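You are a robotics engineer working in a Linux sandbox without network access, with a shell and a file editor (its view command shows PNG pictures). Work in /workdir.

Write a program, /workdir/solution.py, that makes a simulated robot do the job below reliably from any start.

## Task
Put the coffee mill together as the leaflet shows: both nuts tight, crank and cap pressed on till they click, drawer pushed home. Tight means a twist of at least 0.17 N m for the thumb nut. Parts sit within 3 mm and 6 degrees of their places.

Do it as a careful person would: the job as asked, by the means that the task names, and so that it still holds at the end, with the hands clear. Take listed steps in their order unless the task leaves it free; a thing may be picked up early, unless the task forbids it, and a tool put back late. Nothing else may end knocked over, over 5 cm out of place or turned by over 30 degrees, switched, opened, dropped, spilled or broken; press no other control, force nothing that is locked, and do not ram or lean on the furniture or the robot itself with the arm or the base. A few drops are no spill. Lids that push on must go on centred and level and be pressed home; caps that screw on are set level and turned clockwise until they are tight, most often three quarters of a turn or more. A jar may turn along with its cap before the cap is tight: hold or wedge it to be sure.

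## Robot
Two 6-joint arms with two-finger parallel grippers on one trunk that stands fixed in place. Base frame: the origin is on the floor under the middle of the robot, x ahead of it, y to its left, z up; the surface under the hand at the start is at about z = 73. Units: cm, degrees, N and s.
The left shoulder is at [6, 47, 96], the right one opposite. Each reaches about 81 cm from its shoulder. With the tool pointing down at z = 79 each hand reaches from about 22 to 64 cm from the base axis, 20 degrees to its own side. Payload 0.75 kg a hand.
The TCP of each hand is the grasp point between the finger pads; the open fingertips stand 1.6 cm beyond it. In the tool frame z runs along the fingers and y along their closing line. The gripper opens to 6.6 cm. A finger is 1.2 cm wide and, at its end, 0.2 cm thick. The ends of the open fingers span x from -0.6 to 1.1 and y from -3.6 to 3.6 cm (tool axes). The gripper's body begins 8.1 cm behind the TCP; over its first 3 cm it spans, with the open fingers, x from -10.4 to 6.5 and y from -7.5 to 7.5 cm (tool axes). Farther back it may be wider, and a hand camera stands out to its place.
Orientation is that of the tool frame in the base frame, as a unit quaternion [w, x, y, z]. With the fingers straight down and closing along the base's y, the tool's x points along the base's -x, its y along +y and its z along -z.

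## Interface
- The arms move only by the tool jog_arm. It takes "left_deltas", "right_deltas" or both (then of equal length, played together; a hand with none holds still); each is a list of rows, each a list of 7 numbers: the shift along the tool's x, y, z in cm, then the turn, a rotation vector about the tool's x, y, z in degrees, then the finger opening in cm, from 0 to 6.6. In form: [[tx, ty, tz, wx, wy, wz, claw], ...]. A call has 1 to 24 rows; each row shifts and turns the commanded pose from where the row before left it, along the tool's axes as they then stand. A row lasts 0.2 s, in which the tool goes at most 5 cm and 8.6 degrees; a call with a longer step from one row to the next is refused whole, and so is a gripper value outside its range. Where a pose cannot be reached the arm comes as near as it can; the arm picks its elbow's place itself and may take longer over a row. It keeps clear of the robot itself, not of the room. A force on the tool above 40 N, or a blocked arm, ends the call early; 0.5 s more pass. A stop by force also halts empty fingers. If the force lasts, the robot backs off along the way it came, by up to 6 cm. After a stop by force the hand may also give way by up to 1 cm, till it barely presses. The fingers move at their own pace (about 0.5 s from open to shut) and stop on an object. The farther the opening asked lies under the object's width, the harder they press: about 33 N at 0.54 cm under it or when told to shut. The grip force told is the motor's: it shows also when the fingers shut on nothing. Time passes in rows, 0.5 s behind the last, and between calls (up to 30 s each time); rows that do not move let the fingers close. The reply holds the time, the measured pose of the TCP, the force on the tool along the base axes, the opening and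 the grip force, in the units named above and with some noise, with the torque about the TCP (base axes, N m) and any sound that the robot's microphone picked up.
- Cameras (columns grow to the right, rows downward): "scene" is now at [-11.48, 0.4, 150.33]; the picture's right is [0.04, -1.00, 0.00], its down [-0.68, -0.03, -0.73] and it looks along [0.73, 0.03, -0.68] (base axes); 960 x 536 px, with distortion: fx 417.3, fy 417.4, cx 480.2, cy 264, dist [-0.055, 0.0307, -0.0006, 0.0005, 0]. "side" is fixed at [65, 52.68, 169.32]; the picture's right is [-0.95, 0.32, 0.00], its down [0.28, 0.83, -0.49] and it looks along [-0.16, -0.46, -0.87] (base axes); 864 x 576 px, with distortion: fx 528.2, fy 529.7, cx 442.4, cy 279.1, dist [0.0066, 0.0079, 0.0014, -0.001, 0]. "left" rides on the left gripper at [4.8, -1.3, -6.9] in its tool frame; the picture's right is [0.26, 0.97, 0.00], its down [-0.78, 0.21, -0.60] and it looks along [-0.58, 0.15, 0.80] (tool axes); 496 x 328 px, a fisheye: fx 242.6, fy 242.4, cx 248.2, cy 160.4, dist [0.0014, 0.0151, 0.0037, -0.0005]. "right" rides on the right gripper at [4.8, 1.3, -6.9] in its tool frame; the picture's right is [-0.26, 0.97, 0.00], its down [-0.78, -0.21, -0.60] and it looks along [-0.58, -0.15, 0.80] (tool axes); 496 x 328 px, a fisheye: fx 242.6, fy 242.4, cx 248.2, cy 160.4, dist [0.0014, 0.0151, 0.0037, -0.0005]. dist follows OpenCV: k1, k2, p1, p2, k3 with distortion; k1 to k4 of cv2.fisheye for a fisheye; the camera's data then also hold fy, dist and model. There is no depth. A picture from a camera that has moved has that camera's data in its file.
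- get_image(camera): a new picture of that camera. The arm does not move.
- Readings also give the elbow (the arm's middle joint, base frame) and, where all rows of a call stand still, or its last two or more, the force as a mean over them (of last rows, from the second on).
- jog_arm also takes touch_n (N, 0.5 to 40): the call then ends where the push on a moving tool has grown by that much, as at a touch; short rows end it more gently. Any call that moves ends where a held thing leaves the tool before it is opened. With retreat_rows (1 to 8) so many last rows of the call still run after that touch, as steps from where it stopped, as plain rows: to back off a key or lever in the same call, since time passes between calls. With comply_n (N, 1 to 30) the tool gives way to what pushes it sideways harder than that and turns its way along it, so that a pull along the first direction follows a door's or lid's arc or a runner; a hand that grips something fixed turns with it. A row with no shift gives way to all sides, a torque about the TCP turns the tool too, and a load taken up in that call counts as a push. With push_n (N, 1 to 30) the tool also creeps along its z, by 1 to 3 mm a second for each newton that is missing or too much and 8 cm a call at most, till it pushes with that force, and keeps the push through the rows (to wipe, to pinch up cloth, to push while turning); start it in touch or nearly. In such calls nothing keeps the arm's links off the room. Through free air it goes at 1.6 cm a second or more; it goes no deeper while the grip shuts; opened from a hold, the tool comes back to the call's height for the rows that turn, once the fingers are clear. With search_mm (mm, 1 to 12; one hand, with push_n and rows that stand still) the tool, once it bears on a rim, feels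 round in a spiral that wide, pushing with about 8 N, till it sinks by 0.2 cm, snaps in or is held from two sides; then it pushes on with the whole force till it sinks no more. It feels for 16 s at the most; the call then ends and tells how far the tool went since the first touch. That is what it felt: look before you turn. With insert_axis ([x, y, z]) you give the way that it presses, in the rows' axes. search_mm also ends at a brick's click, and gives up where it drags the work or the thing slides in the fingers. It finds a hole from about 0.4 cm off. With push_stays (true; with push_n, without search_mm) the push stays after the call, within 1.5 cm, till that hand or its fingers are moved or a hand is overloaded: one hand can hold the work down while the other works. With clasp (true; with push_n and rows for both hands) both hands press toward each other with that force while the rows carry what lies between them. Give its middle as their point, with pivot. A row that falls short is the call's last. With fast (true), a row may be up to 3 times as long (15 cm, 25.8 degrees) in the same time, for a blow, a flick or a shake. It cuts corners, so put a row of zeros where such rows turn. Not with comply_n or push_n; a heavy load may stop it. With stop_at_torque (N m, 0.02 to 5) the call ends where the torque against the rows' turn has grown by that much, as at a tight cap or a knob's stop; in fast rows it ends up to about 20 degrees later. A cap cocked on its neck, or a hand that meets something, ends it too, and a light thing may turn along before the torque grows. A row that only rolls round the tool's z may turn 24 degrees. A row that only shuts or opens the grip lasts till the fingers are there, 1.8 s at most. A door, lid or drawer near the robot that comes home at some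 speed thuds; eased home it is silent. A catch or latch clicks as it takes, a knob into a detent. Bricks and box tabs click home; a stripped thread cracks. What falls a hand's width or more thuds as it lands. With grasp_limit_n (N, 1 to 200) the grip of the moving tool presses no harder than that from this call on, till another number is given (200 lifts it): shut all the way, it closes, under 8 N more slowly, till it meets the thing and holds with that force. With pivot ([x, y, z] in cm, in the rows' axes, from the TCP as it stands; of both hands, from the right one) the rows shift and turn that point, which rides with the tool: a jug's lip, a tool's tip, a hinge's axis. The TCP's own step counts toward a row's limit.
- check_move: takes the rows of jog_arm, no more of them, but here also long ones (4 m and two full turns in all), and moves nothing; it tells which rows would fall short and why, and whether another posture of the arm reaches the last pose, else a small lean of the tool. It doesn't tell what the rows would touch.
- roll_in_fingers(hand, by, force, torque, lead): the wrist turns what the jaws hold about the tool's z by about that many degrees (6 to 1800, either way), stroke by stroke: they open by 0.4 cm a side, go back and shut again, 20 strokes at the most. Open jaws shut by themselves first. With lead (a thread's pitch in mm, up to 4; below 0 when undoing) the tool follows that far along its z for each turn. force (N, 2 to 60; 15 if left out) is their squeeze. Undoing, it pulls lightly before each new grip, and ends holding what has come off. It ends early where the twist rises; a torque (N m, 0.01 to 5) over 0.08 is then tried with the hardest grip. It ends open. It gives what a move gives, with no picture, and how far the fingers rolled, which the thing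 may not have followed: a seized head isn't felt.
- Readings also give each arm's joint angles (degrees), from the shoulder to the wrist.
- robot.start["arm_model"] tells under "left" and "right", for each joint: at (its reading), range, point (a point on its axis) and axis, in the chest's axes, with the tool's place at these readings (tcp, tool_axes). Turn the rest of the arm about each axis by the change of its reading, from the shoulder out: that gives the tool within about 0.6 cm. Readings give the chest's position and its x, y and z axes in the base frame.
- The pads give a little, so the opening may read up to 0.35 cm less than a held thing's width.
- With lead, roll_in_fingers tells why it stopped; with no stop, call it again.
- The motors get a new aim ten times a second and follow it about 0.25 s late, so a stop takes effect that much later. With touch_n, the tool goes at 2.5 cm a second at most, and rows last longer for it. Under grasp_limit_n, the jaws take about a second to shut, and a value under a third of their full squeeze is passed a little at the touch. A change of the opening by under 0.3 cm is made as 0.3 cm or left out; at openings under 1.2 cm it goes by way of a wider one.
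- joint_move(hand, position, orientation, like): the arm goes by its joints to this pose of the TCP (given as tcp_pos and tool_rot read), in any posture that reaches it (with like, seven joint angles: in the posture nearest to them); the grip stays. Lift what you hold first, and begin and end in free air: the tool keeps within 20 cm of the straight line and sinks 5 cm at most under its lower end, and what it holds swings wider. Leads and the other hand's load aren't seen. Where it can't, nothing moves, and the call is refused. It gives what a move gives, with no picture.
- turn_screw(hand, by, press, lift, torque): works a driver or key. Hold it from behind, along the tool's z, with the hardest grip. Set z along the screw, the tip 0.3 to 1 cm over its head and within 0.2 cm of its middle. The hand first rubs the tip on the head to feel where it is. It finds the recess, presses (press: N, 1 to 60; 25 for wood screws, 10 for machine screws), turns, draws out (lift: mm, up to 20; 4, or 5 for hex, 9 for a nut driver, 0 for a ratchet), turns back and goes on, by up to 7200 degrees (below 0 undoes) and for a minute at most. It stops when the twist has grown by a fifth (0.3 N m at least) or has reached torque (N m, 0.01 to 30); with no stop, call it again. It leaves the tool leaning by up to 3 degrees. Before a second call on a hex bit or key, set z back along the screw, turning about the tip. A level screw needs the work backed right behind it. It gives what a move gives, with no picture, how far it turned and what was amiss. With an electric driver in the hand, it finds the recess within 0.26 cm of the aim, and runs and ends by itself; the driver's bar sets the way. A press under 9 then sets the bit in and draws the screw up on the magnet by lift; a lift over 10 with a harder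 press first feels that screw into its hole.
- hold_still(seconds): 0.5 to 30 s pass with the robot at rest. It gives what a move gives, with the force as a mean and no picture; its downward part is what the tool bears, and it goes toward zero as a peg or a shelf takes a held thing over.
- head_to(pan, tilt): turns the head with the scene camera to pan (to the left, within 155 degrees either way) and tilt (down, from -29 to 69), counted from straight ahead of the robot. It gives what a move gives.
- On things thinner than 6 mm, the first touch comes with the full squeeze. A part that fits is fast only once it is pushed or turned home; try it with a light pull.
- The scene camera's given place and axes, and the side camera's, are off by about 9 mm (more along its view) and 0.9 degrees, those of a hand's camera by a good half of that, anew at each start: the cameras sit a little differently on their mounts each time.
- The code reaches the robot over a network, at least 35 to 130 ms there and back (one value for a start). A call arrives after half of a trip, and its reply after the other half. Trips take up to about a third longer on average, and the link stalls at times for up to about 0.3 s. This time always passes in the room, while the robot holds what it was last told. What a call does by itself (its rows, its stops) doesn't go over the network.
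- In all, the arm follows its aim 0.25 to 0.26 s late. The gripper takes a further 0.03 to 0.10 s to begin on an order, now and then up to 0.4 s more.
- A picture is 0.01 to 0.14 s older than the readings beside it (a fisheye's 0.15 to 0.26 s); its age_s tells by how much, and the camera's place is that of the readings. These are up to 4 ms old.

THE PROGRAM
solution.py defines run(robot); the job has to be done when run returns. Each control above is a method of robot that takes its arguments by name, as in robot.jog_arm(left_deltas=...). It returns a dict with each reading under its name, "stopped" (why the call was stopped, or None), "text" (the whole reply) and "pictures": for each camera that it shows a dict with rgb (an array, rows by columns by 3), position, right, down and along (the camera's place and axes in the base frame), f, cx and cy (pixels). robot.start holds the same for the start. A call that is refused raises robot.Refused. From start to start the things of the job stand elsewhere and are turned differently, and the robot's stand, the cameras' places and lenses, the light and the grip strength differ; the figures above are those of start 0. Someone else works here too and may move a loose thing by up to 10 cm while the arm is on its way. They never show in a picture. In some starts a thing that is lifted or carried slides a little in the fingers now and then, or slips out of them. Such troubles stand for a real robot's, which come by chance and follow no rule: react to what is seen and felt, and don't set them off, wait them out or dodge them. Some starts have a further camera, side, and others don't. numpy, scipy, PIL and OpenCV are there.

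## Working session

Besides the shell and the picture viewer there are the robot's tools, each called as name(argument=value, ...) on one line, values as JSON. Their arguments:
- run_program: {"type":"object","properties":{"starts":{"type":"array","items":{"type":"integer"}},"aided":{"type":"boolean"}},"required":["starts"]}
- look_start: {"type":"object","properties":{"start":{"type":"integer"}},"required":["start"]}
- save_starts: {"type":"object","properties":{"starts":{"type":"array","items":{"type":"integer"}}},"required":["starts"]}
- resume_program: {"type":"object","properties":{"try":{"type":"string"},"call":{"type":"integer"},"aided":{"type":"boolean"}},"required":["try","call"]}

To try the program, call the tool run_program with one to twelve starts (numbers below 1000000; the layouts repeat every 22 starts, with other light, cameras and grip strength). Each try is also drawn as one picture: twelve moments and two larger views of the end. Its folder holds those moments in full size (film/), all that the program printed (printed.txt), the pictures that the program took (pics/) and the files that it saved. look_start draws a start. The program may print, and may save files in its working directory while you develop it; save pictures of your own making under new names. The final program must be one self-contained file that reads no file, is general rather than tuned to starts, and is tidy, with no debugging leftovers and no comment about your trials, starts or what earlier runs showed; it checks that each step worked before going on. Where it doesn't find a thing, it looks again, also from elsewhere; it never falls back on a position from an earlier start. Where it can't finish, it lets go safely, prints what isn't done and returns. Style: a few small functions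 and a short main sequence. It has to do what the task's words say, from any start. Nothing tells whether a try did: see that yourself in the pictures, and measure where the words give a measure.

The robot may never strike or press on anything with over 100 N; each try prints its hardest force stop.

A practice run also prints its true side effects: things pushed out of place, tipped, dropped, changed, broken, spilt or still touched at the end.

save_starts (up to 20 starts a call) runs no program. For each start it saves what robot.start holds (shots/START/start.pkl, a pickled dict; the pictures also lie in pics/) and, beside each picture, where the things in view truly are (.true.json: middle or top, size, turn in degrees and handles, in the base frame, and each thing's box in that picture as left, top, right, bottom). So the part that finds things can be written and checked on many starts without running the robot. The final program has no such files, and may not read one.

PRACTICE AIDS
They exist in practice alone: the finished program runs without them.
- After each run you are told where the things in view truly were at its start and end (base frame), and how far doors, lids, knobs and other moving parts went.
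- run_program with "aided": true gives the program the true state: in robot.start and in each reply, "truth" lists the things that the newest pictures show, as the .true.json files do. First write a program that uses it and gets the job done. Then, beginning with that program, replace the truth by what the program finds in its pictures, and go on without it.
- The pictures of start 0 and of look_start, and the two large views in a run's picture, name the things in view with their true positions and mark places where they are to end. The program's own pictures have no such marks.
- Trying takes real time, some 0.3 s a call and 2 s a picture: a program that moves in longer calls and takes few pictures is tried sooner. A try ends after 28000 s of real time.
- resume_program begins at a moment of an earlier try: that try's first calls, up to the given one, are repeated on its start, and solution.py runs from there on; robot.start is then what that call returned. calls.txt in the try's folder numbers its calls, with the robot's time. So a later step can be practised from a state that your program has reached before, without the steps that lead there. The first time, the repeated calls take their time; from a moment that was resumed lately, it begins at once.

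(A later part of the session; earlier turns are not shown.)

View /workdir/v/a.png

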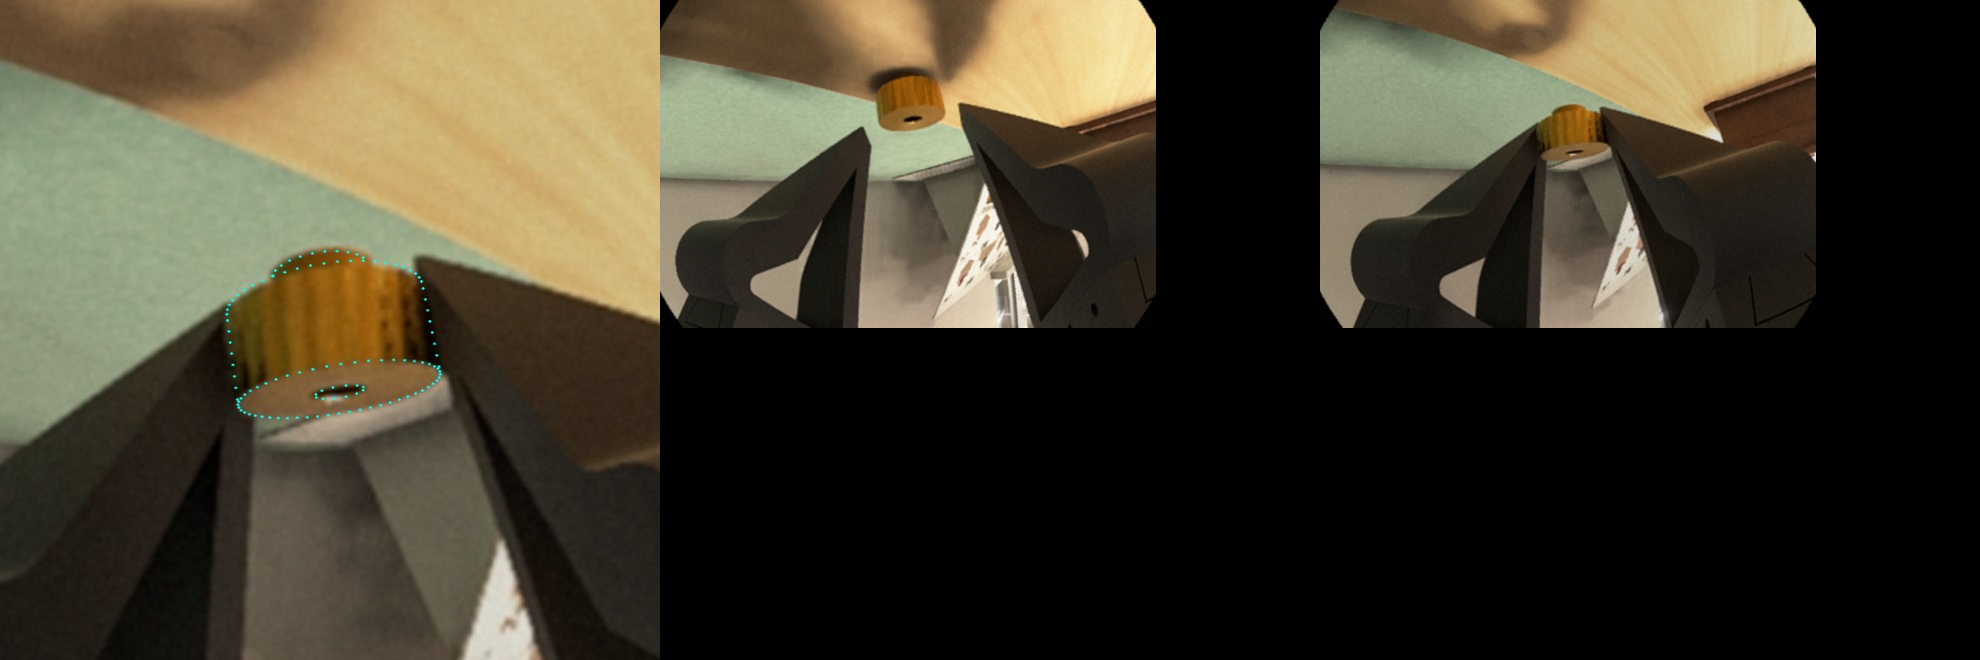

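```bash
cd /workdir; cat mk.sh; wc -l src/*.py; cat src/a_geom.py src/b_parts.py
```

```text
#!/bin/bash
# usage: mk.sh LAST [checkpoint]
cd /workdir; (echo 'import os; os.environ["OMP_NUM_THREADS"]=os.environ["OPENBLAS_NUM_THREADS"]="1"'; cat src/[a-g]_*.py src/y_tools.py; echo "LAST, RESUME = $1, '$2'"; cat src/z_debug.py; [ -n "$3" ] && cat $3) > solution.py; python3 -m py_compile solution.py && wc -l solution.py
  202 src/a_geom.py
   81 src/b_parts.py
  179 src/c_vision.py
  205 src/d_arm.py
  198 src/e_plan.py
   64 src/exp0.py
  112 src/f_calib.py
  254 src/g_job.py
   36 src/kin0.py
   27 src/y_tools.py
  153 src/z_debug.py
 1511 total
import itertools

import cv2
import numpy as np
from scipy.optimize import least_squares
from scipy.sparse.csgraph import shortest_path
from scipy.spatial import ConvexHull
from scipy.spatial.distance import cdist
from scipy.spatial.transform import Rotation

# ---------------------------------------------------------------- poses (4 x 4 matrices; cm and degrees)

X, Y, Z = np.eye(3)
inv, norm = np.linalg.inv, np.linalg.norm


def unit(v):
    return v / (norm(v, axis=-1, keepdims=True) + 1e-12)


def wrap(angle):
    return (angle + 180) % 360 - 180


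def bearing(v):
    return np.degrees(np.arctan2(v[..., 1], v[..., 0]))


def angle_between(a, b):
    return np.degrees(np.arccos(np.clip((unit(a) * unit(b)).sum(-1), -1, 1)))


def shift(v):
    v = np.asarray(v, float)
    T = np.tile(np.eye(4), v.shape[:-1] + (1, 1))
    T[..., :3, 3] = v
    return T


def turn(vector):
    """The pose that turns by this rotation vector."""
    vector = np.asarray(vector, float)
    T = shift(np.zeros_like(vector))
    T[..., :3, :3] = Rotation.from_rotvec(vector.reshape(-1, 3), degrees=True).as_matrix().reshape(T.shape[:-2] + (3, 3))
    return T


def spin(axis, angle):
    return turn(np.multiply.outer(angle, axis))


def turn_of(T):
    vector = Rotation.from_matrix(T[..., :3, :3].reshape(-1, 3, 3)).as_rotvec(degrees=True)
    return vector.reshape(T.shape[:-2] + (3,))


def place(T):
    return T[..., :3, 3]


def axis_z(T):
    return T[..., :3, 2]


def carry(T, points):
    return points @ np.swapaxes(T[..., :3, :3], -1, -2) + (T[:3, 3] if T.ndim == 2 else T[..., None, :3, 3])


def nudge(T, step):
    """T shifted by step[:3] and turned about its own origin by step[3:], both along the outer axes."""
    return shift(place(T) + step[..., :3]) @ turn(step[..., 3:]) @ shift(-place(T)) @ T


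def difference(goal, T):
    """The step by which nudge takes T to goal."""
    return np.concatenate([place(goal) - place(T), turn_of(goal @ inv(T))], -1)


def aim(azimuth, tilt, roll=0.0):
    """The turn of a tool that points down, leans by tilt toward azimuth and is rolled about itself."""
    return spin(Z, azimuth) @ spin(Y, 180 - np.asarray(tilt, float)) @ spin(Z, roll)


# ---------------------------------------------------------------- solids


class Lathe:
    """A solid of revolution about its z; the (r, z) outline runs counter-clockwise."""

    def __init__(self, paint, outline, at=np.eye(4)):
        self.paint, self.at, self.back = paint, at, inv(at)
        self.a = np.array(outline, float)
        self.d = np.roll(self.a, -1, 0) - self.a
        self.d[self.d[:, 1] == 0, 1] = 2e-3
        self.n = unit(self.d[:, ::-1] * [1, -1])
        self.wall = self.a[:, 0] + self.d[:, 0] / 2 > 0
        around = spin(Z, np.arange(0, 360, 15.0))[:, :3, 0]
        self.corners = np.concatenate([r * around + z * Z for r, z in self.a])

    def edges(self, eye, step):
        """Points, tangents and validity of the creases and contours that face the eye."""
        parts = []
        for i, (r, z) in enumerate(self.a):
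            if r > 0:
                phi = np.linspace(0, 2 * np.pi, max(8, int(2 * np.pi * r / step)), endpoint=False)
                out = np.stack([np.cos(phi), np.sin(phi), 0 * phi], 1)
                p = r * out + z * Z
                front = [((n[0] * out + n[1] * Z) * (eye - p)).sum(1) > 0 for n in self.n[[i - 1, i]]]
                sharp = self.n[i - 1] @ self.n[i] < 0.75
                parts.append((p, np.cross(Z, out), (front[0] ^ front[1]) | (front[0] & sharp)))
            if self.wall[i] and self.n[i, 0] > 0.2:
                cosine = (self.n[i] @ (r, z - eye[2])) / (self.n[i, 0] * np.hypot(*eye[:2]) + 1e-9)
                count = max(1, int(norm(self.d[i]) / step + 0.5))
                rz = self.a[i] + self.d[i] * ((np.arange(count) + 0.5) / count)[:, None]
                for sign in (-1, 1):
                    phi = np.arctan2(eye[1], eye[0]) + sign * np.arccos(np.clip(cosine, -1, 1))
                    plane = np.array([[np.cos(phi), np.sin(phi), 0], Z])
                    parts.append((rz @ plane, np.tile(unit(self.d[i]) @ plane, (count, 1)), np.full(count, abs(cosine) < 1)))
        return [np.concatenate(column) for column in zip(*parts)]

    def hit(self, eye, rays):
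        """The multiple of each ray at which it first meets the solid."""
        (r, z), (dr, dz) = self.a[self.wall].T, self.d[self.wall].T
        u, v = r * dz + dr * (eye[2] - z), dr * rays[:, 2:]
        a = dz ** 2 * (rays[:, :2] ** 2).sum(1, keepdims=True) - v * v
        b = dz ** 2 * (rays[:, :2] @ eye[:2])[:, None] - u * v
        with np.errstate(invalid="ignore", divide="ignore"):
            root = np.sqrt(b * b - a * (dz ** 2 * (eye[:2] @ eye[:2]) - u * u))
            t = np.stack([(root - b) / a, (-root - b) / a])
            along = (eye[2] + t * rays[:, 2:] - z) / dz
            return np.where((t > 0) & (along >= 0) & (along <= 1), t, np.inf).min((0, 2))

    def distance(self, points):
        """Signed distance from the solid."""
        r = np.hypot(points[:, 0], points[:, 1])[:, None] - self.a[self.wall, 0]
        z = points[:, 2:] - self.a[self.wall, 1]
        dr, dz = self.d[self.wall].T
        along = np.clip((r * dr + z * dz) / (dr * dr + dz * dz), 0, 1)
        inside = (((z < 0) != (z < dz)) & (r < dr * z / dz)).sum(1) % 2
        return np.sqrt(((r - along * dr) ** 2 + (z - along * dz) ** 2).min(1)) * (1 - 2 * inside)


class Hull:
    """The convex solid round some corners."""

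    def __init__(self, paint, corners, at=np.eye(4)):
        self.paint, self.at, self.back, self.corners = paint, at, inv(at), np.array(corners, float)
        hull = ConvexHull(self.corners)
        self.planes = np.unique(hull.equations.round(6), axis=0)
        self.lines = []
        for i, (face, others) in enumerate(zip(hull.simplices, hull.neighbors)):
            for k, j in enumerate(others):
                normals = hull.equations[[i, j], :3]
                if i < j and normals[0] @ normals[1] < 0.9999:
                    self.lines.append((*self.corners[np.delete(face, k)], normals))

    def edges(self, eye, step):
        parts = []
        for a, b, normals in self.lines:
            count = max(1, int(norm(b - a) / step))
            front = normals @ (eye - a) > 0
            shown = front[0] != front[1] or (front[0] and normals[0] @ normals[1] < 0.75)
            parts.append((a + np.outer((np.arange(count) + 0.5) / count, b - a), np.tile(unit(b - a), (count, 1)), np.full(count, shown)))
        return [np.concatenate(column) for column in zip(*parts)]

    def hit(self, eye, rays):
        slope = rays @ self.planes[:, :3].T + 1e-12
        t = -(self.planes[:, :3] @ eye + self.planes[:, 3]) / slope
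        enter, leave = np.where(slope < 0, t, -np.inf).max(1), np.where(slope > 0, t, np.inf).min(1)
        return np.where((enter < leave) & (enter > 0), enter, np.inf)

    def distance(self, points):
        return (points @ self.planes[:, :3].T + self.planes[:, 3]).max(1)


def block(paint, xs, ys, zs, at=np.eye(4)):
    return Hull(paint, list(itertools.product(xs, ys, zs)), at)


class Shape:
    """Solids that move as one; all arguments and results are in the shape's own frame."""

    def __init__(self, *solids):
        self.solids = solids
        self.corners = np.concatenate([carry(s.at, s.corners) for s in solids])
        self.middle = (self.corners.min(0) + self.corners.max(0)) / 2
        self.radius = norm(self.corners - self.middle, axis=1).max()

    def edges(self, eye, step):
        parts = [(s, *s.edges(carry(s.back, eye), step)) for s in self.solids]
        return [np.concatenate(column) for column in zip(*[(carry(s.at, p), t @ s.at[:3, :3].T, ok) for s, p, t, ok in parts])]

    def hits(self, eye, rays):
        """For each solid, the multiple of each ray at which it is met."""
        found = np.full((len(self.solids), len(rays)), np.inf)
        near = norm(np.cross(unit(rays), self.middle - eye), axis=1) < self.radius
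        if near.any():
            found[:, near] = [s.hit(carry(s.back, eye), rays[near] @ s.at[:3, :3]) for s in self.solids]
        return found

    def distance(self, points):
        return np.min([s.distance(carry(s.back, points)) for s in self.solids], 0)


# ---------------------------------------------------------------- the mill and its parts

TABLE, BOARD_TOP, BOX_TOP, STUD_TOP, SPINDLE_TOP = -1.5, 0.0, 7.6, 9.33, 17.6   # heights in the mill's frame
BOARD_X, BOARD_Y = (-14, 12), (-35, 35)
STUDS = [(-4.44, 4.44), (4.44, -4.44)]
THREAD = 0.6                                                                    # how far a nut screws down
FINGERTIP = 1.6

BOARD = Shape(block("wood", BOARD_X, BOARD_Y, (TABLE, BOARD_TOP)))
BOX = Shape(block("walnut", (-6.4, 6.4), (-6.4, 6.4), (0, 0.95)),
            *[block("walnut", (-5.6, 5.6), (2.92 * side, 5.6 * side), (0.95, 4.6)) for side in (1, -1)],
            block("walnut", (-5.6, 5.6), (-5.6, 5.6), (4.6, 6.88)),
            block("brass", (-5.62, -5.1), (-3.05, 3.05), (5.14, 6.51)),
            block("walnut", (-5.98, 5.98), (-5.98, 5.98), (6.88, BOX_TOP)),
            Lathe("iron", [(1.35, 0), (2.09, 0), (2.09, 0.72), (1.5, 0.72), (1.35, 0.57)], shift(BOX_TOP * Z)),
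            *[Lathe("steel", [(0, 0), (0.29, 0), (0.29, 1.65), (0.21, 1.73), (0, 1.73)], shift([*at, BOX_TOP])) for at in STUDS])


class Kind:
    """A sort of part; its frame has the origin in the middle of its underside.

    seats: where it goes, in the mill's frame. gates: distances from there, along `way`, at which it must be lined up.
    turns: turns that leave it as it was. rests: turns in which it lies on a flat top.
    pinches: (point, bearing of the closing line, width, fit for seating) of the ways to hold it.
    """

    def __init__(self, name, shape, seats, gates, turns, rests, pinches, depths=(0.45, 0.9), way=Z):
        self.name, self.shape, self.seats, self.gates, self.way = name, shape, seats, gates, way
        self.turns, self.rests = turns, rests
        grasps = [(shift(point) @ spin(Z, line - 90) @ spin(Y, lean) @ shift(Z * (depth - FINGERTIP)), width, seating, depth)
                  for point, line, width, seating in pinches for lean in np.arange(0, 360, 6) for depth in depths]
        self.grasps, self.widths, self.seating, self.depths = map(np.array, zip(*grasps))


ROUND, HALF, NONE = spin(Z, np.arange(0, 360, 12)), spin(Z, np.array([0, 180])), spin(Z, np.array([0]))
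UP, SIDE, DOWN = spin(X, np.array([0, 90, 180]))

SPINDLE = Kind("burr spindle", Shape(
    Lathe("iron", [(0, 0), (1.3, 0), (1.3, 0.78), (0.7, 2.54), (0, 2.54)]),
    Lathe("steel", [(0, 2.54), (0.5, 2.54), (0.5, 7.8), (0.35, 7.8), (0.35, 9.96), (0.31, 10), (0, 10)])),
    [shift(BOX_TOP * Z)], [0.72], ROUND, [UP, spin(X, 95.9)], [(5.2 * Z, 90, 1.0, True)], (1.2,))
RING = Kind("burr ring", Shape(
    Lathe("iron", [(1.37, 0), (2.05, 0), (2.05, 1.55), (1.65, 1.55), (1.37, 1.27)])),
    [shift(8.32 * Z)], [9.28, 1.8], ROUND, [UP, SIDE, DOWN], [(z * Z, 90, 4.1, True) for z in (0.8, 1.1)])
HOPPER = Kind("bean hopper", Shape(
    Lathe("red", [(2.2, 0), (2.54, 0), (2.54, 2), (2.8, 3.2), (2.87, 5.4), (2.6, 5.4), (2.5, 3.2), (2.2, 2)]),
    *[block("red", (2.45 * side, 7.3 * side), (-0.97, 0.97), (0, 0.31)) for side in (1, -1)],
    *[Lathe("red", [(0.33, 0), (0.35, 0), (0.35, 0.315), (0.33, 0.315)], shift(6.28 * side * X)) for side in (1, -1)]),
    [shift(BOX_TOP * Z) @ spin(Z, -45)], [10, 2.27], HALF, [UP, spin(X, 86.5), spin(X, -86.5), DOWN],
    [(4.3 * Z, line, 5.68, True) for line in range(0, 180, 15)], (0.9,))
NUT = Kind("thumb nut", Shape(
    Lathe("brass", [(0.29, 0), (0.59, 0), (0.59, 0.42), (1.2, 0.42), (1.2, 1.55), (0.29, 1.55)])),
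    [shift([*at, 8.62]) for at in STUDS], [0.71], ROUND, [UP, SIDE, DOWN], [(z * Z, 90, 2.4, True) for z in (0.7, 1.0, 1.2)])
LID = Kind("hopper lid", Shape(
    Lathe("brass", [(0.51, 0), (2.4, 0), (2.4, 0.61), (2.8, 0.61), (2.8, 1.49), (1.0, 1.72), (0.51, 1.72)])),
    [shift(12.4 * Z)], [5.2, 3.0], ROUND, [UP, SIDE, DOWN], [(z * Z, 90, 5.6, True) for z in (0.95, 1.2)])
COLLAR = Kind("setting collar", Shape(
    Lathe("iron", [(0.67, 0), (1.55, 0), (1.55, 1.15), (0.67, 1.15), (0.52, 1.0), (0.52, 0.15)])),
    [shift(14.12 * Z)], [3.48, 1.28], np.concatenate([ROUND, ROUND @ shift(1.15 * Z) @ DOWN]), [UP, SIDE],
    [(z * Z, 90, 3.1, True) for z in (0.6, 0.85)])
CRANK = Kind("mill crank", Shape(
    Lathe("steel", [(0.4, 0), (1.02, 0), (1.02, 1.27), (0.4, 1.27)]),
    block("steel", (0.75, 8.1), (-0.59, 0.59), (0.01, 0.4)),
    Lathe("wood", [(0, 0.4), (0.7, 0.4), (1.21, 1.4), (1.21, 2.44), (1.0, 3.3), (0, 3.3)], shift(7.35 * X))),
    [shift(15.4 * Z) @ spin(Z, -90)], [2.2], NONE, [UP, spin(X, 85), spin(X, -85), DOWN @ spin(Y, 14)],
    [(0.95 * Z, line, 2.04, True) for line in range(0, 180, 15)] + [((7.35, 0, 1.95), line, 2.42, False) for line in range(0, 180, 30)])
CAP = Kind("spindle cap", Shape(
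    Lathe("brass", [(0.36, 0), (0.9, 0), (0.9, 1.05), (0.85, 1.45), (0.42, 1.8), (0, 1.8), (0, 1), (0.36, 1)])),
    [shift(16.67 * Z)], [0.93], ROUND, [UP, SIDE, DOWN], [(z * Z, 90, 1.8, True) for z in (0.7, 0.95)])
DRAWER = Kind("grounds drawer", Shape(
    block("walnut", (-3.3, 3.3), (-0.52, 0), (0, 3.9)),
    *[block("wood", (2.46 * side, 2.8 * side), (0, 8.57), (0, 3.41)) for side in (1, -1)],
    *[block("wood", (-2.8, 2.8), ys, (0, 3.41)) for ys in ((0, 0.34), (8.23, 8.57))],
    block("wood", (-2.8, 2.8), (0, 8.57), (0, 0.34)),
    Lathe("brass", [(0, 0.52), (0.36, 0.52), (0.36, 1.5), (0.77, 1.5), (0.77, 2.58), (0.62, 2.73), (0, 2.73)], shift(2.06 * Z) @ spin(X, 90))),
    [shift([-5.6, 0, 0.95]) @ spin(Z, -90)], [9.4], NONE, [UP],
    [((0, -2.1, 2.06), 0, 1.54, True), ((0, 4, 2.6), 0, 5.6, False)], (0.9,), -X)

STEPS = [(SPINDLE, 0), (RING, 0), (HOPPER, 0), (NUT, 0), (NUT, 1), (LID, 0), (COLLAR, 0), (CRANK, 0), (CAP, 0), (DRAWER, 0)]
```

```bash
cd /workdir; cat src/c_vision.py src/d_arm.py
```

```text
# ---------------------------------------------------------------- fitting shapes to pictures


class Body:
    """A pose, perhaps with a shape and riding on a parent. fit may move it by about `slack` (6 spreads)."""

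    def __init__(self, shape, pose, slack=None, parent=None):
        self.shape, self.pose, self.parent = shape, pose, parent
        self.loosen(slack)

    def loosen(self, slack):
        self.anchor, self.slack = self.pose, None if slack is None else np.repeat(np.array(slack, float), 6 // len(slack))
        return self

    def chain(self):
        return [self] + (self.parent.chain() if self.parent else [])

    def world(self):
        return self.parent.world() @ self.pose if self.parent else self.pose


def camera_pose(picture):
    T = shift(picture["position"])
    T[:3, :3] = Rotation.from_matrix(np.stack([picture[k] for k in ("right", "down", "along")], 1)).as_matrix()
    return T


class View:
    """A picture, the body of the camera that took it and the bodies that may hide others in it."""

    def __init__(self, picture, camera, screens=()):
        self.picture, self.camera, self.screens = picture, camera, list(screens)
        self.f, self.fisheye = picture["f"], picture["model"] == "fisheye"
        log = np.log(cv2.GaussianBlur(picture["rgb"].astype(np.float32), (0, 0), 0.7) + 25)
        self.colour = log @ np.float32([[0.35, 1.0, 0.5], [0.45, -1.0, 0.5], [0.2, 0, -1.0]])
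        self.size = np.array(log.shape[1::-1])

    def eye(self):
        return place(self.camera.world())

    def project(self, points):
        x, y, z = np.moveaxis(carry(inv(self.camera.world()), points), -1, 0)
        k, p = self.picture["dist"], self.picture
        if self.fisheye:
            r = np.hypot(x, y) + 1e-9
            theta = np.arctan2(r, z)
            scale = theta * np.polyval([*k[3::-1], 1], np.minimum(theta, 1.5) ** 2) / r
            u, v = x * scale, y * scale
        else:
            x, y = x / np.maximum(z, 1), y / np.maximum(z, 1)
            r2 = x * x + y * y
            scale = np.polyval([k[4], k[1], k[0], 1], r2)
            u = x * scale + 2 * k[2] * x * y + k[3] * (r2 + 2 * x * x)
            v = y * scale + 2 * k[3] * x * y + k[2] * (r2 + 2 * y * y)
        return np.stack([p["f"] * u + p["cx"], p["fy"] * v + p["cy"]], -1)

    def point_at(self, pixels, height):
        """The points at this height that show at these pixels."""
        p = self.picture
        matrix = np.array([[p["f"], 0, p["cx"]], [0, p["fy"], p["cy"]], [0, 0, 1]])
        undistort = cv2.fisheye.undistortPoints if self.fisheye else cv2.undistortPoints
        flat = undistort(np.reshape(pixels, (-1, 1, 2)).astype(float), matrix, np.array(p["dist"], float))[:, 0]
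        rays = np.c_[flat, np.ones(len(flat))] @ self.camera.world()[:3, :3].T
        points = self.eye() + rays * (height - self.eye()[2]) / np.minimum(rays[:, 2:], -0.05)
        return points.reshape(np.shape(pixels)[:-1] + (3,))

    def covers(self, pixels, margin=4):
        inside = ((pixels > margin) & (pixels < self.size - 1 - margin)).all(-1)
        return inside & (norm(pixels - self.size / 2, axis=-1) < 258 - margin) if self.fisheye else inside

    def sample(self, image, pixels):
        rows = pixels.reshape(len(pixels), -1, 2).astype(np.float32)
        found = cv2.remap(image, rows, None, cv2.INTER_LINEAR, borderMode=cv2.BORDER_REPLICATE)
        return found.reshape(pixels.shape[:-1] + image.shape[2:])

    def unhidden(self, points, bodies):
        rays, clear = points - self.eye(), np.ones(len(points), bool)
        limit = 1 - 0.12 / norm(rays, axis=1)
        for body in bodies:
            T = body.world()
            clear &= body.shape.hits(carry(inv(T), self.eye()), rays @ T[:3, :3]).min(0) > limit
        return clear

    def outline(self, body, spacing=4):
        """The body's edge points that this view should show, with their tangents, in the body's frame."""
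        T = body.world()
        eye = carry(inv(T), self.eye())
        points, tangents, ok = body.shape.edges(eye, spacing * max(8, norm(eye - body.shape.middle)) / self.f)
        ok &= self.covers(self.project(carry(T, points)))
        points, tangents = points[ok], tangents[ok]
        ok = self.unhidden(carry(T, points), {body, *self.screens})
        return points[ok], tangents[ok]

    def trace(self, body, points, tangents):
        """Pixels and unit normals of edge points."""
        pixels = self.project(carry(body.world(), points))
        along = unit(self.project(carry(body.world(), points + 0.01 * tangents)) - pixels)
        return pixels, along[:, ::-1] * [1, -1]

    def contrast(self, pixels, normals, reach):
        """Offsets along the normals in half pixels, and how sharply the colour changes there."""
        offsets = np.arange(-2 * reach - 2, 2 * reach + 3) / 2
        line = pixels[:, None] + offsets[:, None] * normals[:, None]
        colours = sum(self.sample(self.colour, line + s * normals[:, None, ::-1] * [1, -1]) for s in (-1.3, 0, 1.3)) / 3
        return offsets[2:-2], norm(colours[:, 3:-1] - colours[:, 1:-3], axis=2) * self.covers(line[:, 2:-2], 2)

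    def nearest_edges(self, pixels, normals, reach):
        """How far along its normal each pixel's best edge lies, and how clear that edge is (0 to 1)."""
        offsets, change = self.contrast(pixels, normals, reach)
        left, mid, right = change[:, :-2], change[:, 1:-1], change[:, 2:]
        clarity = np.where((mid > left) & (mid >= right), mid ** 2 / (mid ** 2 + 0.04 ** 2), 0)
        best = (clarity * mid ** 0.25 * np.exp(-(offsets[1:-1] / reach) ** 2)).argmax(1)[:, None]
        left, mid, right, clarity = [np.take_along_axis(a, best, 1)[:, 0] for a in (left, mid, right, clarity)]
        return offsets[1 + best[:, 0]] + 0.25 * np.clip((right - left) / (2 * mid - left - right + 1e-6), -1, 1), clarity


def edge_rows(view, body, points, tangents, free, reach):
    """Derivatives, offsets and clarity of one body's edge points in one view."""
    pixels, normals = view.trace(body, points, tangents)
    offsets, clarity = view.nearest_edges(pixels, normals, reach)
    points = carry(body.world(), points)
    slope = ((view.project(points + 0.01 * np.eye(3)[:, None]) - pixels) * normals).sum(-1).T / 0.01
    rows = np.zeros((len(points), len(free), 6))
    for i, node in enumerate(free):
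        sign = (node in body.chain()) - (node in view.camera.chain())
        if sign:
            axes = node.parent.world()[:3, :3] if node.parent else np.eye(3)
            rows[:, i] = sign * np.hstack([slope @ axes, np.radians(np.cross(points - place(node.world()), slope)) @ axes])
    return rows.reshape(len(points), -1), offsets, clarity


def fit(sightings, reaches=(8, 6, 4, 3, 2, 2)):
    """Moves all loose bodies and cameras of the (view, body) pairs until the bodies' edges lie on the pictures' edges.

    Each body gets `support`, the share of its edge `points` that were found; each loose one `spread`, its covariance.
    """
    sightings = list(sightings)
    free = list(dict.fromkeys(n for v, b in sightings for n in b.chain() + v.camera.chain() if n.slack is not None))
    prior = np.concatenate([n.slack for n in free]) ** -2.0
    marks = {body: [] for _, body in sightings}
    for turn_no, reach in enumerate(reaches):
        if turn_no % 2 == 0:
            outlines = [o for o in [(v, b, *v.outline(b)) for v, b in sightings] if len(o[2])]
        if not outlines:
            break
        found = [edge_rows(*o, free, reach) for o in outlines]
        rows, offsets, clarity = [np.concatenate(column) for column in zip(*found)]
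        clarity = clarity * np.concatenate([np.full(len(o[2]), min(1, 120 / len(o[2]))) for o in outlines])
        pull = prior * np.concatenate([difference(n.anchor, n.pose) for n in free])
        step = np.zeros(len(prior))
        for scale in (reach, reach / 2, reach / 4, reach / 4):
            weighted = rows.T * (clarity / (1 + ((offsets - rows @ step) / scale) ** 2) / (0.5 * reach) ** 2)
            information = weighted @ rows + np.diag(prior)
            step = np.linalg.solve(information, weighted @ offsets + pull)
        for i, node in enumerate(free):
            node.pose = nudge(node.pose, step[6 * i:6 * i + 6])
            node.spread = inv(information)[6 * i:6 * i + 6, 6 * i:6 * i + 6]
    for k, outline in enumerate(outlines):
        rows, offsets, clarity = found[k]
        marks[outline[1]].extend(clarity * np.exp(-(offsets - rows @ step) ** 2))
    for body, mark in marks.items():
        body.points, body.support = len(mark), sum(mark) / max(len(mark), 1)
    return sum(map(sum, marks.values())) / max(sum(map(len, marks.values())), 1)


def slide(view, bodies, reach):
    """The shift in pixels that lays the bodies' outline best on the picture's edges, and the mean clarity there."""
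    traces = [view.trace(b, *view.outline(b, 6)) for b in bodies]
    pixels, normals = [np.concatenate(column) for column in zip(*traces)]
    if not len(pixels):
        return np.zeros(2), 0.0
    offsets, change = view.contrast(pixels, normals, int(1.5 * reach) + 1)
    clarity = cv2.GaussianBlur(change ** 2 / (change ** 2 + 0.06 ** 2), (9, 1), 0)
    grid = np.mgrid[-reach:reach + 1, -reach:reach + 1].reshape(2, -1).T
    score = np.take_along_axis(clarity, np.rint(2 * (normals @ grid.T - offsets[0])).astype(int), 1).mean(0)
    best = (score * (1 - 0.1 * (grid ** 2).sum(1) / reach ** 2)).argmax()
    return grid[best], score[best]


# ---------------------------------------------------------------- the arms

UPPER_ARM, FOREARM, WRIST_TO_TOOL, ELBOW_OFFSET = 30.58, 30.0, 19.98, 11.25
JOINT_RANGE = np.array([[-120, -80, 30, -165, 14, -168], [120, 66, 160, 165, 120, 168]])
WIDE_OPEN = 6.6
TOOL = shift([0.41, 0, -0.12])                    # the fingers' own frame in that of the readings


class Trouble(Exception):
    """Something that stops the present step."""


def forward(shoulder, q):
    waist, lift, elbow, twist, pitch, roll = np.moveaxis(q, -1, 0)
    return (shift(shoulder) @ spin(Z, waist) @ spin(Y, lift + ELBOW_OFFSET) @ shift(UPPER_ARM * Z) @ spin(Y, elbow - ELBOW_OFFSET)
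            @ shift(FOREARM * Z) @ spin(Z, twist) @ spin(Y, pitch) @ spin(Z, roll) @ shift(WRIST_TO_TOOL * Z))


def inverse(shoulder, T):
    """The joints for a tool pose; out of reach, the elbow comes out straight."""
    wrist = place(T) - WRIST_TO_TOOL * axis_z(T) - shoulder
    span = np.minimum(norm(wrist, axis=-1), UPPER_ARM + FOREARM - 1e-6)
    elbow = np.degrees(np.arccos(np.clip((span ** 2 - UPPER_ARM ** 2 - FOREARM ** 2) / (2 * UPPER_ARM * FOREARM), -1, 1)))
    lift = angle_between(wrist, Z) - np.degrees(np.arcsin(FOREARM * np.sin(np.radians(elbow)) / span))
    M = spin(Y, -lift - elbow) @ spin(Z, -bearing(wrist)) @ T
    return np.stack([bearing(wrist), lift - ELBOW_OFFSET, elbow + ELBOW_OFFSET, bearing(axis_z(M)),
                     angle_between(axis_z(M), Z), bearing(M[..., 2, :2] * [-1, 1])], -1)


def lag(q):
    """How far the joints' aims must lead them: the mean, and what friction adds in the way that they move."""
    reach = norm(place(forward(np.zeros(3), q))[:2]) / 60
    return np.array([0, 0.41 - 1.56 * reach, -0.5, 0, -0.1, 0]), np.array([0.11, 0.13 + 0.75 * reach, 0.4, 0.17, 0.14, 0.13])


def strain(q):
    """A cost that grows toward the ends of the joints' useful range and is infinite beyond them."""
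    margin = np.minimum(q - JOINT_RANGE[0], JOINT_RANGE[1] - q)
    return np.where(margin.min(-1) > 0, np.exp(-np.abs(margin) / [5, 4, 9, 10, 7, 10]).sum(-1), np.inf)


def finger_section(z):
    """The ends in x and in y of a finger's cross-section."""
    back = (FINGERTIP - z) / 5.3
    return (-0.5 - 1.89 * back, 0.48 + 1.05 * back), (0.52 * back, 0.16 + 2.35 * back)


def finger_shape(side, ends):
    return Shape(Hull("black", [(x, side * y, z) for z in ends for x, y in itertools.product(*finger_section(z))]))


def hand_balls():
    """Balls that fill the hand: x, y, z, radius, and the share of the finger opening that adds to y."""
    balls = [(x, 1.6, z, 1.15) for x in (-1.9, -0.3, 1.3) for z in (-5.2, -7)]
    for z in (1.5, 1.15, 0.7, 0.1, -0.7, -1.6, -2.6, -3.7):
        (left, right), (inner, outer) = finger_section(z)
        r = (outer - inner) / 2
        balls += [(x, inner + r, z, r) for x in np.linspace(left + r, right - r, 3)]
    balls = [(x, side * y, z, r, side / 2) for x, y, z, r in balls for side in (1, -1)]
    balls += [(x, y, -9.7, 1.9, 0) for x in (-1.9, 1.1) for y in (-6, -3, 0, 3, 6)]
    balls += [(x, y, z, 1.9, 0) for x in (-6.3, -9.2) for y in (-1.1, 1.1) for z in (-10.1, -12.7)]
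    balls += [(x, y, z, r, 0) for x, z, r in ((4.9, -7.5, 1.3), (3.8, -10, 1.7)) for y in (-1.5, 1.5)]
    return np.array(balls + [(-0.4, 0, z, 3.7, 0) for z in (-13, -17, -21)])


BALLS = hand_balls()
FINGERS = {side: (finger_shape(side, (FINGERTIP, -3.7)), Shape(block("black", (-2.7, 2.1), (0.55 * side, 2.65 * side), (-8.1, -3.7))))
           for side in (1, -1)}
PALM = Shape(block("black", (-3.4, 2.6), (-7.5, 7.5), (-11, -8)), block("black", (-10.8, 2.6), (-2.8, 2.8), (-24, -8.5)))


class Arm:
    """One arm. `hand` is where its fingers truly are: the readings, corrected by `bias` and `tool`."""

    def __init__(self, robot, side):
        self.robot, self.side = robot, side
        self.shoulder = np.array([6.0, 47 if side == "left" else -47, 96])
        self.bias, self.tool, self.doubt = np.zeros(6), TOOL, (1.2, 3)
        self.claw, self.load = WIDE_OPEN, None
        self.read(robot.start)
        self.sent = forward(self.shoulder, self.q + lag(self.q)[0])
        self.given_mount = inv(self.told) @ camera_pose(robot.start["pictures"][side])
        self.mount = inv(self.tool) @ self.given_mount

    def pose_at(self, q):
        return forward(self.shoulder, q + self.bias) @ self.tool

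    def joints_for(self, hand):
        return inverse(self.shoulder, hand @ inv(self.tool)) - self.bias

    def read(self, reply):
        told = shift(reply[self.side + "_tcp_pos"])
        told[:3, :3] = Rotation.from_quat(np.roll(reply[self.side + "_tool_rot"], -1)).as_matrix()
        self.reply, self.gap, self.force = reply, reply[self.side + "_finger_gap"], np.array(reply[self.side + "_ft_force"])
        self.note(told)

    def note(self, told):
        self.told, self.q = told, inverse(self.shoulder, told)
        self.hand = Body(None, self.pose_at(self.q), self.doubt)
        self.fingers = [Body(FINGERS[side][k], shift(side * self.gap / 2 * Y), parent=self.hand) for k in (0, 1) for side in (1, -1)]
        if self.load:
            self.load.parent = self.hand

    def position(self):
        return place(self.hand.anchor)

    def corrected(self, pose):
        """A pose from the last fit, as the arm's readings will show it."""
        return self.hand.anchor @ inv(self.hand.pose) @ pose

    def balls(self, q, gap):
        """Centres of the balls that fill hand and forearm at these joints, and their radii."""
        hand = self.pose_at(q)
        centres = carry(hand, BALLS[:, :3] + np.multiply.outer(np.multiply.outer(gap, BALLS[:, 4]), Y))
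        elbow = self.shoulder + UPPER_ARM * axis_z(spin(Z, q[..., 0]) @ spin(Y, q[..., 1] + ELBOW_OFFSET))
        forearm = np.linspace(elbow, centres[..., -1, :], 5, endpoint=False, axis=-2)
        return np.concatenate([centres, forearm], -2), np.r_[BALLS[:, 3], [3.7] * 5]

    def play(self, poses, **options):
        """Sends the tool's aim through these poses. Returns why it was stopped, if it was."""
        rows = []
        for goal in poses:
            start, whole = self.sent, difference(goal, self.sent)
            count = int(max(norm(whole[:3]) / 4.8, norm(whole[3:]) / 8.3)) + 1
            for k in range(1, count + 1):
                step = inv(self.sent) @ nudge(start, whole * k / count)
                row = np.r_[place(step), turn_of(step)].round(2)
                self.sent = self.sent @ shift(row[:3]) @ turn(row[3:])
                rows.append([*row.tolist(), float(self.claw)])
        for first in range(0, len(rows), 24):
            self.read(self.robot.jog_arm(**{self.side + "_deltas": rows[first:first + 24]}, **options))
            if self.reply["stopped"] or "push_n" in options:
                self.sent = self.told
            if self.reply["stopped"]:
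                break
        return self.reply["stopped"]

    def lead(self):
        return inverse(self.shoulder, self.sent) - self.q

    def grip(self, claw, **options):
        self.claw = min(claw, WIDE_OPEN)
        return self.play([self.sent] * 2, **options)

    def push(self, direction, force, rows=5, **options):
        """Presses along direction, from where the hand is."""
        return self.play([self.sent] * rows, push_n=force, insert_axis=(direction @ self.sent[:3, :3]).tolist(), **options)

    def follow(self, path, pace=3.5, **options):
        """Moves by these joints, at `pace` cm a row, leading each joint by its sag and play. Only options may stop it."""
        poses, q, lead = [], self.q, self.lead()
        for goal in path:
            moves, (sag, play) = np.tanh((goal - q) / 0.3), lag(goal)
            before, lead = lead, sag + play * moves + np.clip(lead - sag, -play, play) * (1 - np.abs(moves))
            count = int(norm((goal - q) * [1.1, 1.1, 0.8, 0.45, 0.45, 0.45]) / pace) + 1
            steps = np.linspace(q, goal, count + 1)[int(np.abs(lead - before).max() < 0.2):]
            poses += list(forward(self.shoulder, steps + lead))
            q = goal
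        stopped = self.play(poses + poses[-1:], **options)
        if stopped and not options:
            raise Trouble(f"the {self.side} arm was stopped: {stopped}")
        if not options:
            self.sent = forward(self.shoulder, self.q + 0.8 * self.lead() + 0.2 * lead)
        return stopped

    def move_straight(self, goal, pace=1.5):
        whole = difference(goal, self.hand.anchor)
        count = int(max(norm(whole[:3]) / 2.5, norm(whole[3:]) / 8)) + 1
        self.follow(self.joints_for(nudge(self.hand.anchor, np.outer(np.arange(1, count + 1) / count, whole))), pace)

    def withdraw(self, step):
        self.move_straight(shift(step) @ self.hand.anchor)

    def twitch(self, step, tip, way):
        """Makes a small step of the tip, as far as it can with joints that need not first cross their play."""
        weight = np.diag([1, 1, 1, 0.1, 0.1, 0.1])
        weight[:3, :3] -= 0.5 * np.outer(way, way)
        slope = weight @ difference(self.pose_at(self.q + np.eye(6)) @ tip, self.hand.anchor @ tip).T
        lead, moves, (sag, play) = self.lead(), np.linalg.solve(slope, weight @ step), lag(self.q)
        ahead = np.clip(play - np.sign(moves) * (lead - sag), 0, 2 * play)
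        free = np.abs(moves) > [0, 0.2 * ahead[1] * (moves[1] < 0), 0.15 + 0.2 * ahead[2], 0, 0, 0]
        moves[~free], moves[free] = 0, np.linalg.lstsq(slope[:, free], weight @ step, rcond=0.01)[0]
        lead += moves + 0.7 * np.tanh(moves / 0.1) * np.clip(play - np.sign(moves) * (lead - sag), 0, 2 * play)
        return self.play([forward(self.shoulder, self.q + lead)])

    def ease(self, goal, tip=np.eye(4), way=Z, tolerance=0.1, pace=0.3, give=0.7):
        """Brings the tip, a frame on the hand, to goal against `way`, steering by the readings in short steps.

        Returns False where it is held up so that its aim gets `give` cm ahead of it.
        """
        ahead, error = 0.0, difference(goal, self.hand.anchor @ tip)
        for _ in range(12 + int(2 * norm(error[:3]) / pace)):
            left = -error[:3] @ way
            aside = error[:3] + left * way
            if left < 0.08 and (norm(aside) < tolerance or left < -0.12):
                break
            advance = np.clip(0.6 * left, 0.08, pace) if left > 0.08 + 1.5 * max(0, norm(aside) - tolerance) else 0
            stopped = self.twitch(np.r_[0.7 * aside - advance * way, 0.5 * error[3:]], tip, way)
            error = difference(goal, self.hand.anchor @ tip)
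            ahead = max(0.0, ahead + advance - max(0.0, left + error[:3] @ way))
            if stopped or ahead > give:
                return False
        return True
```

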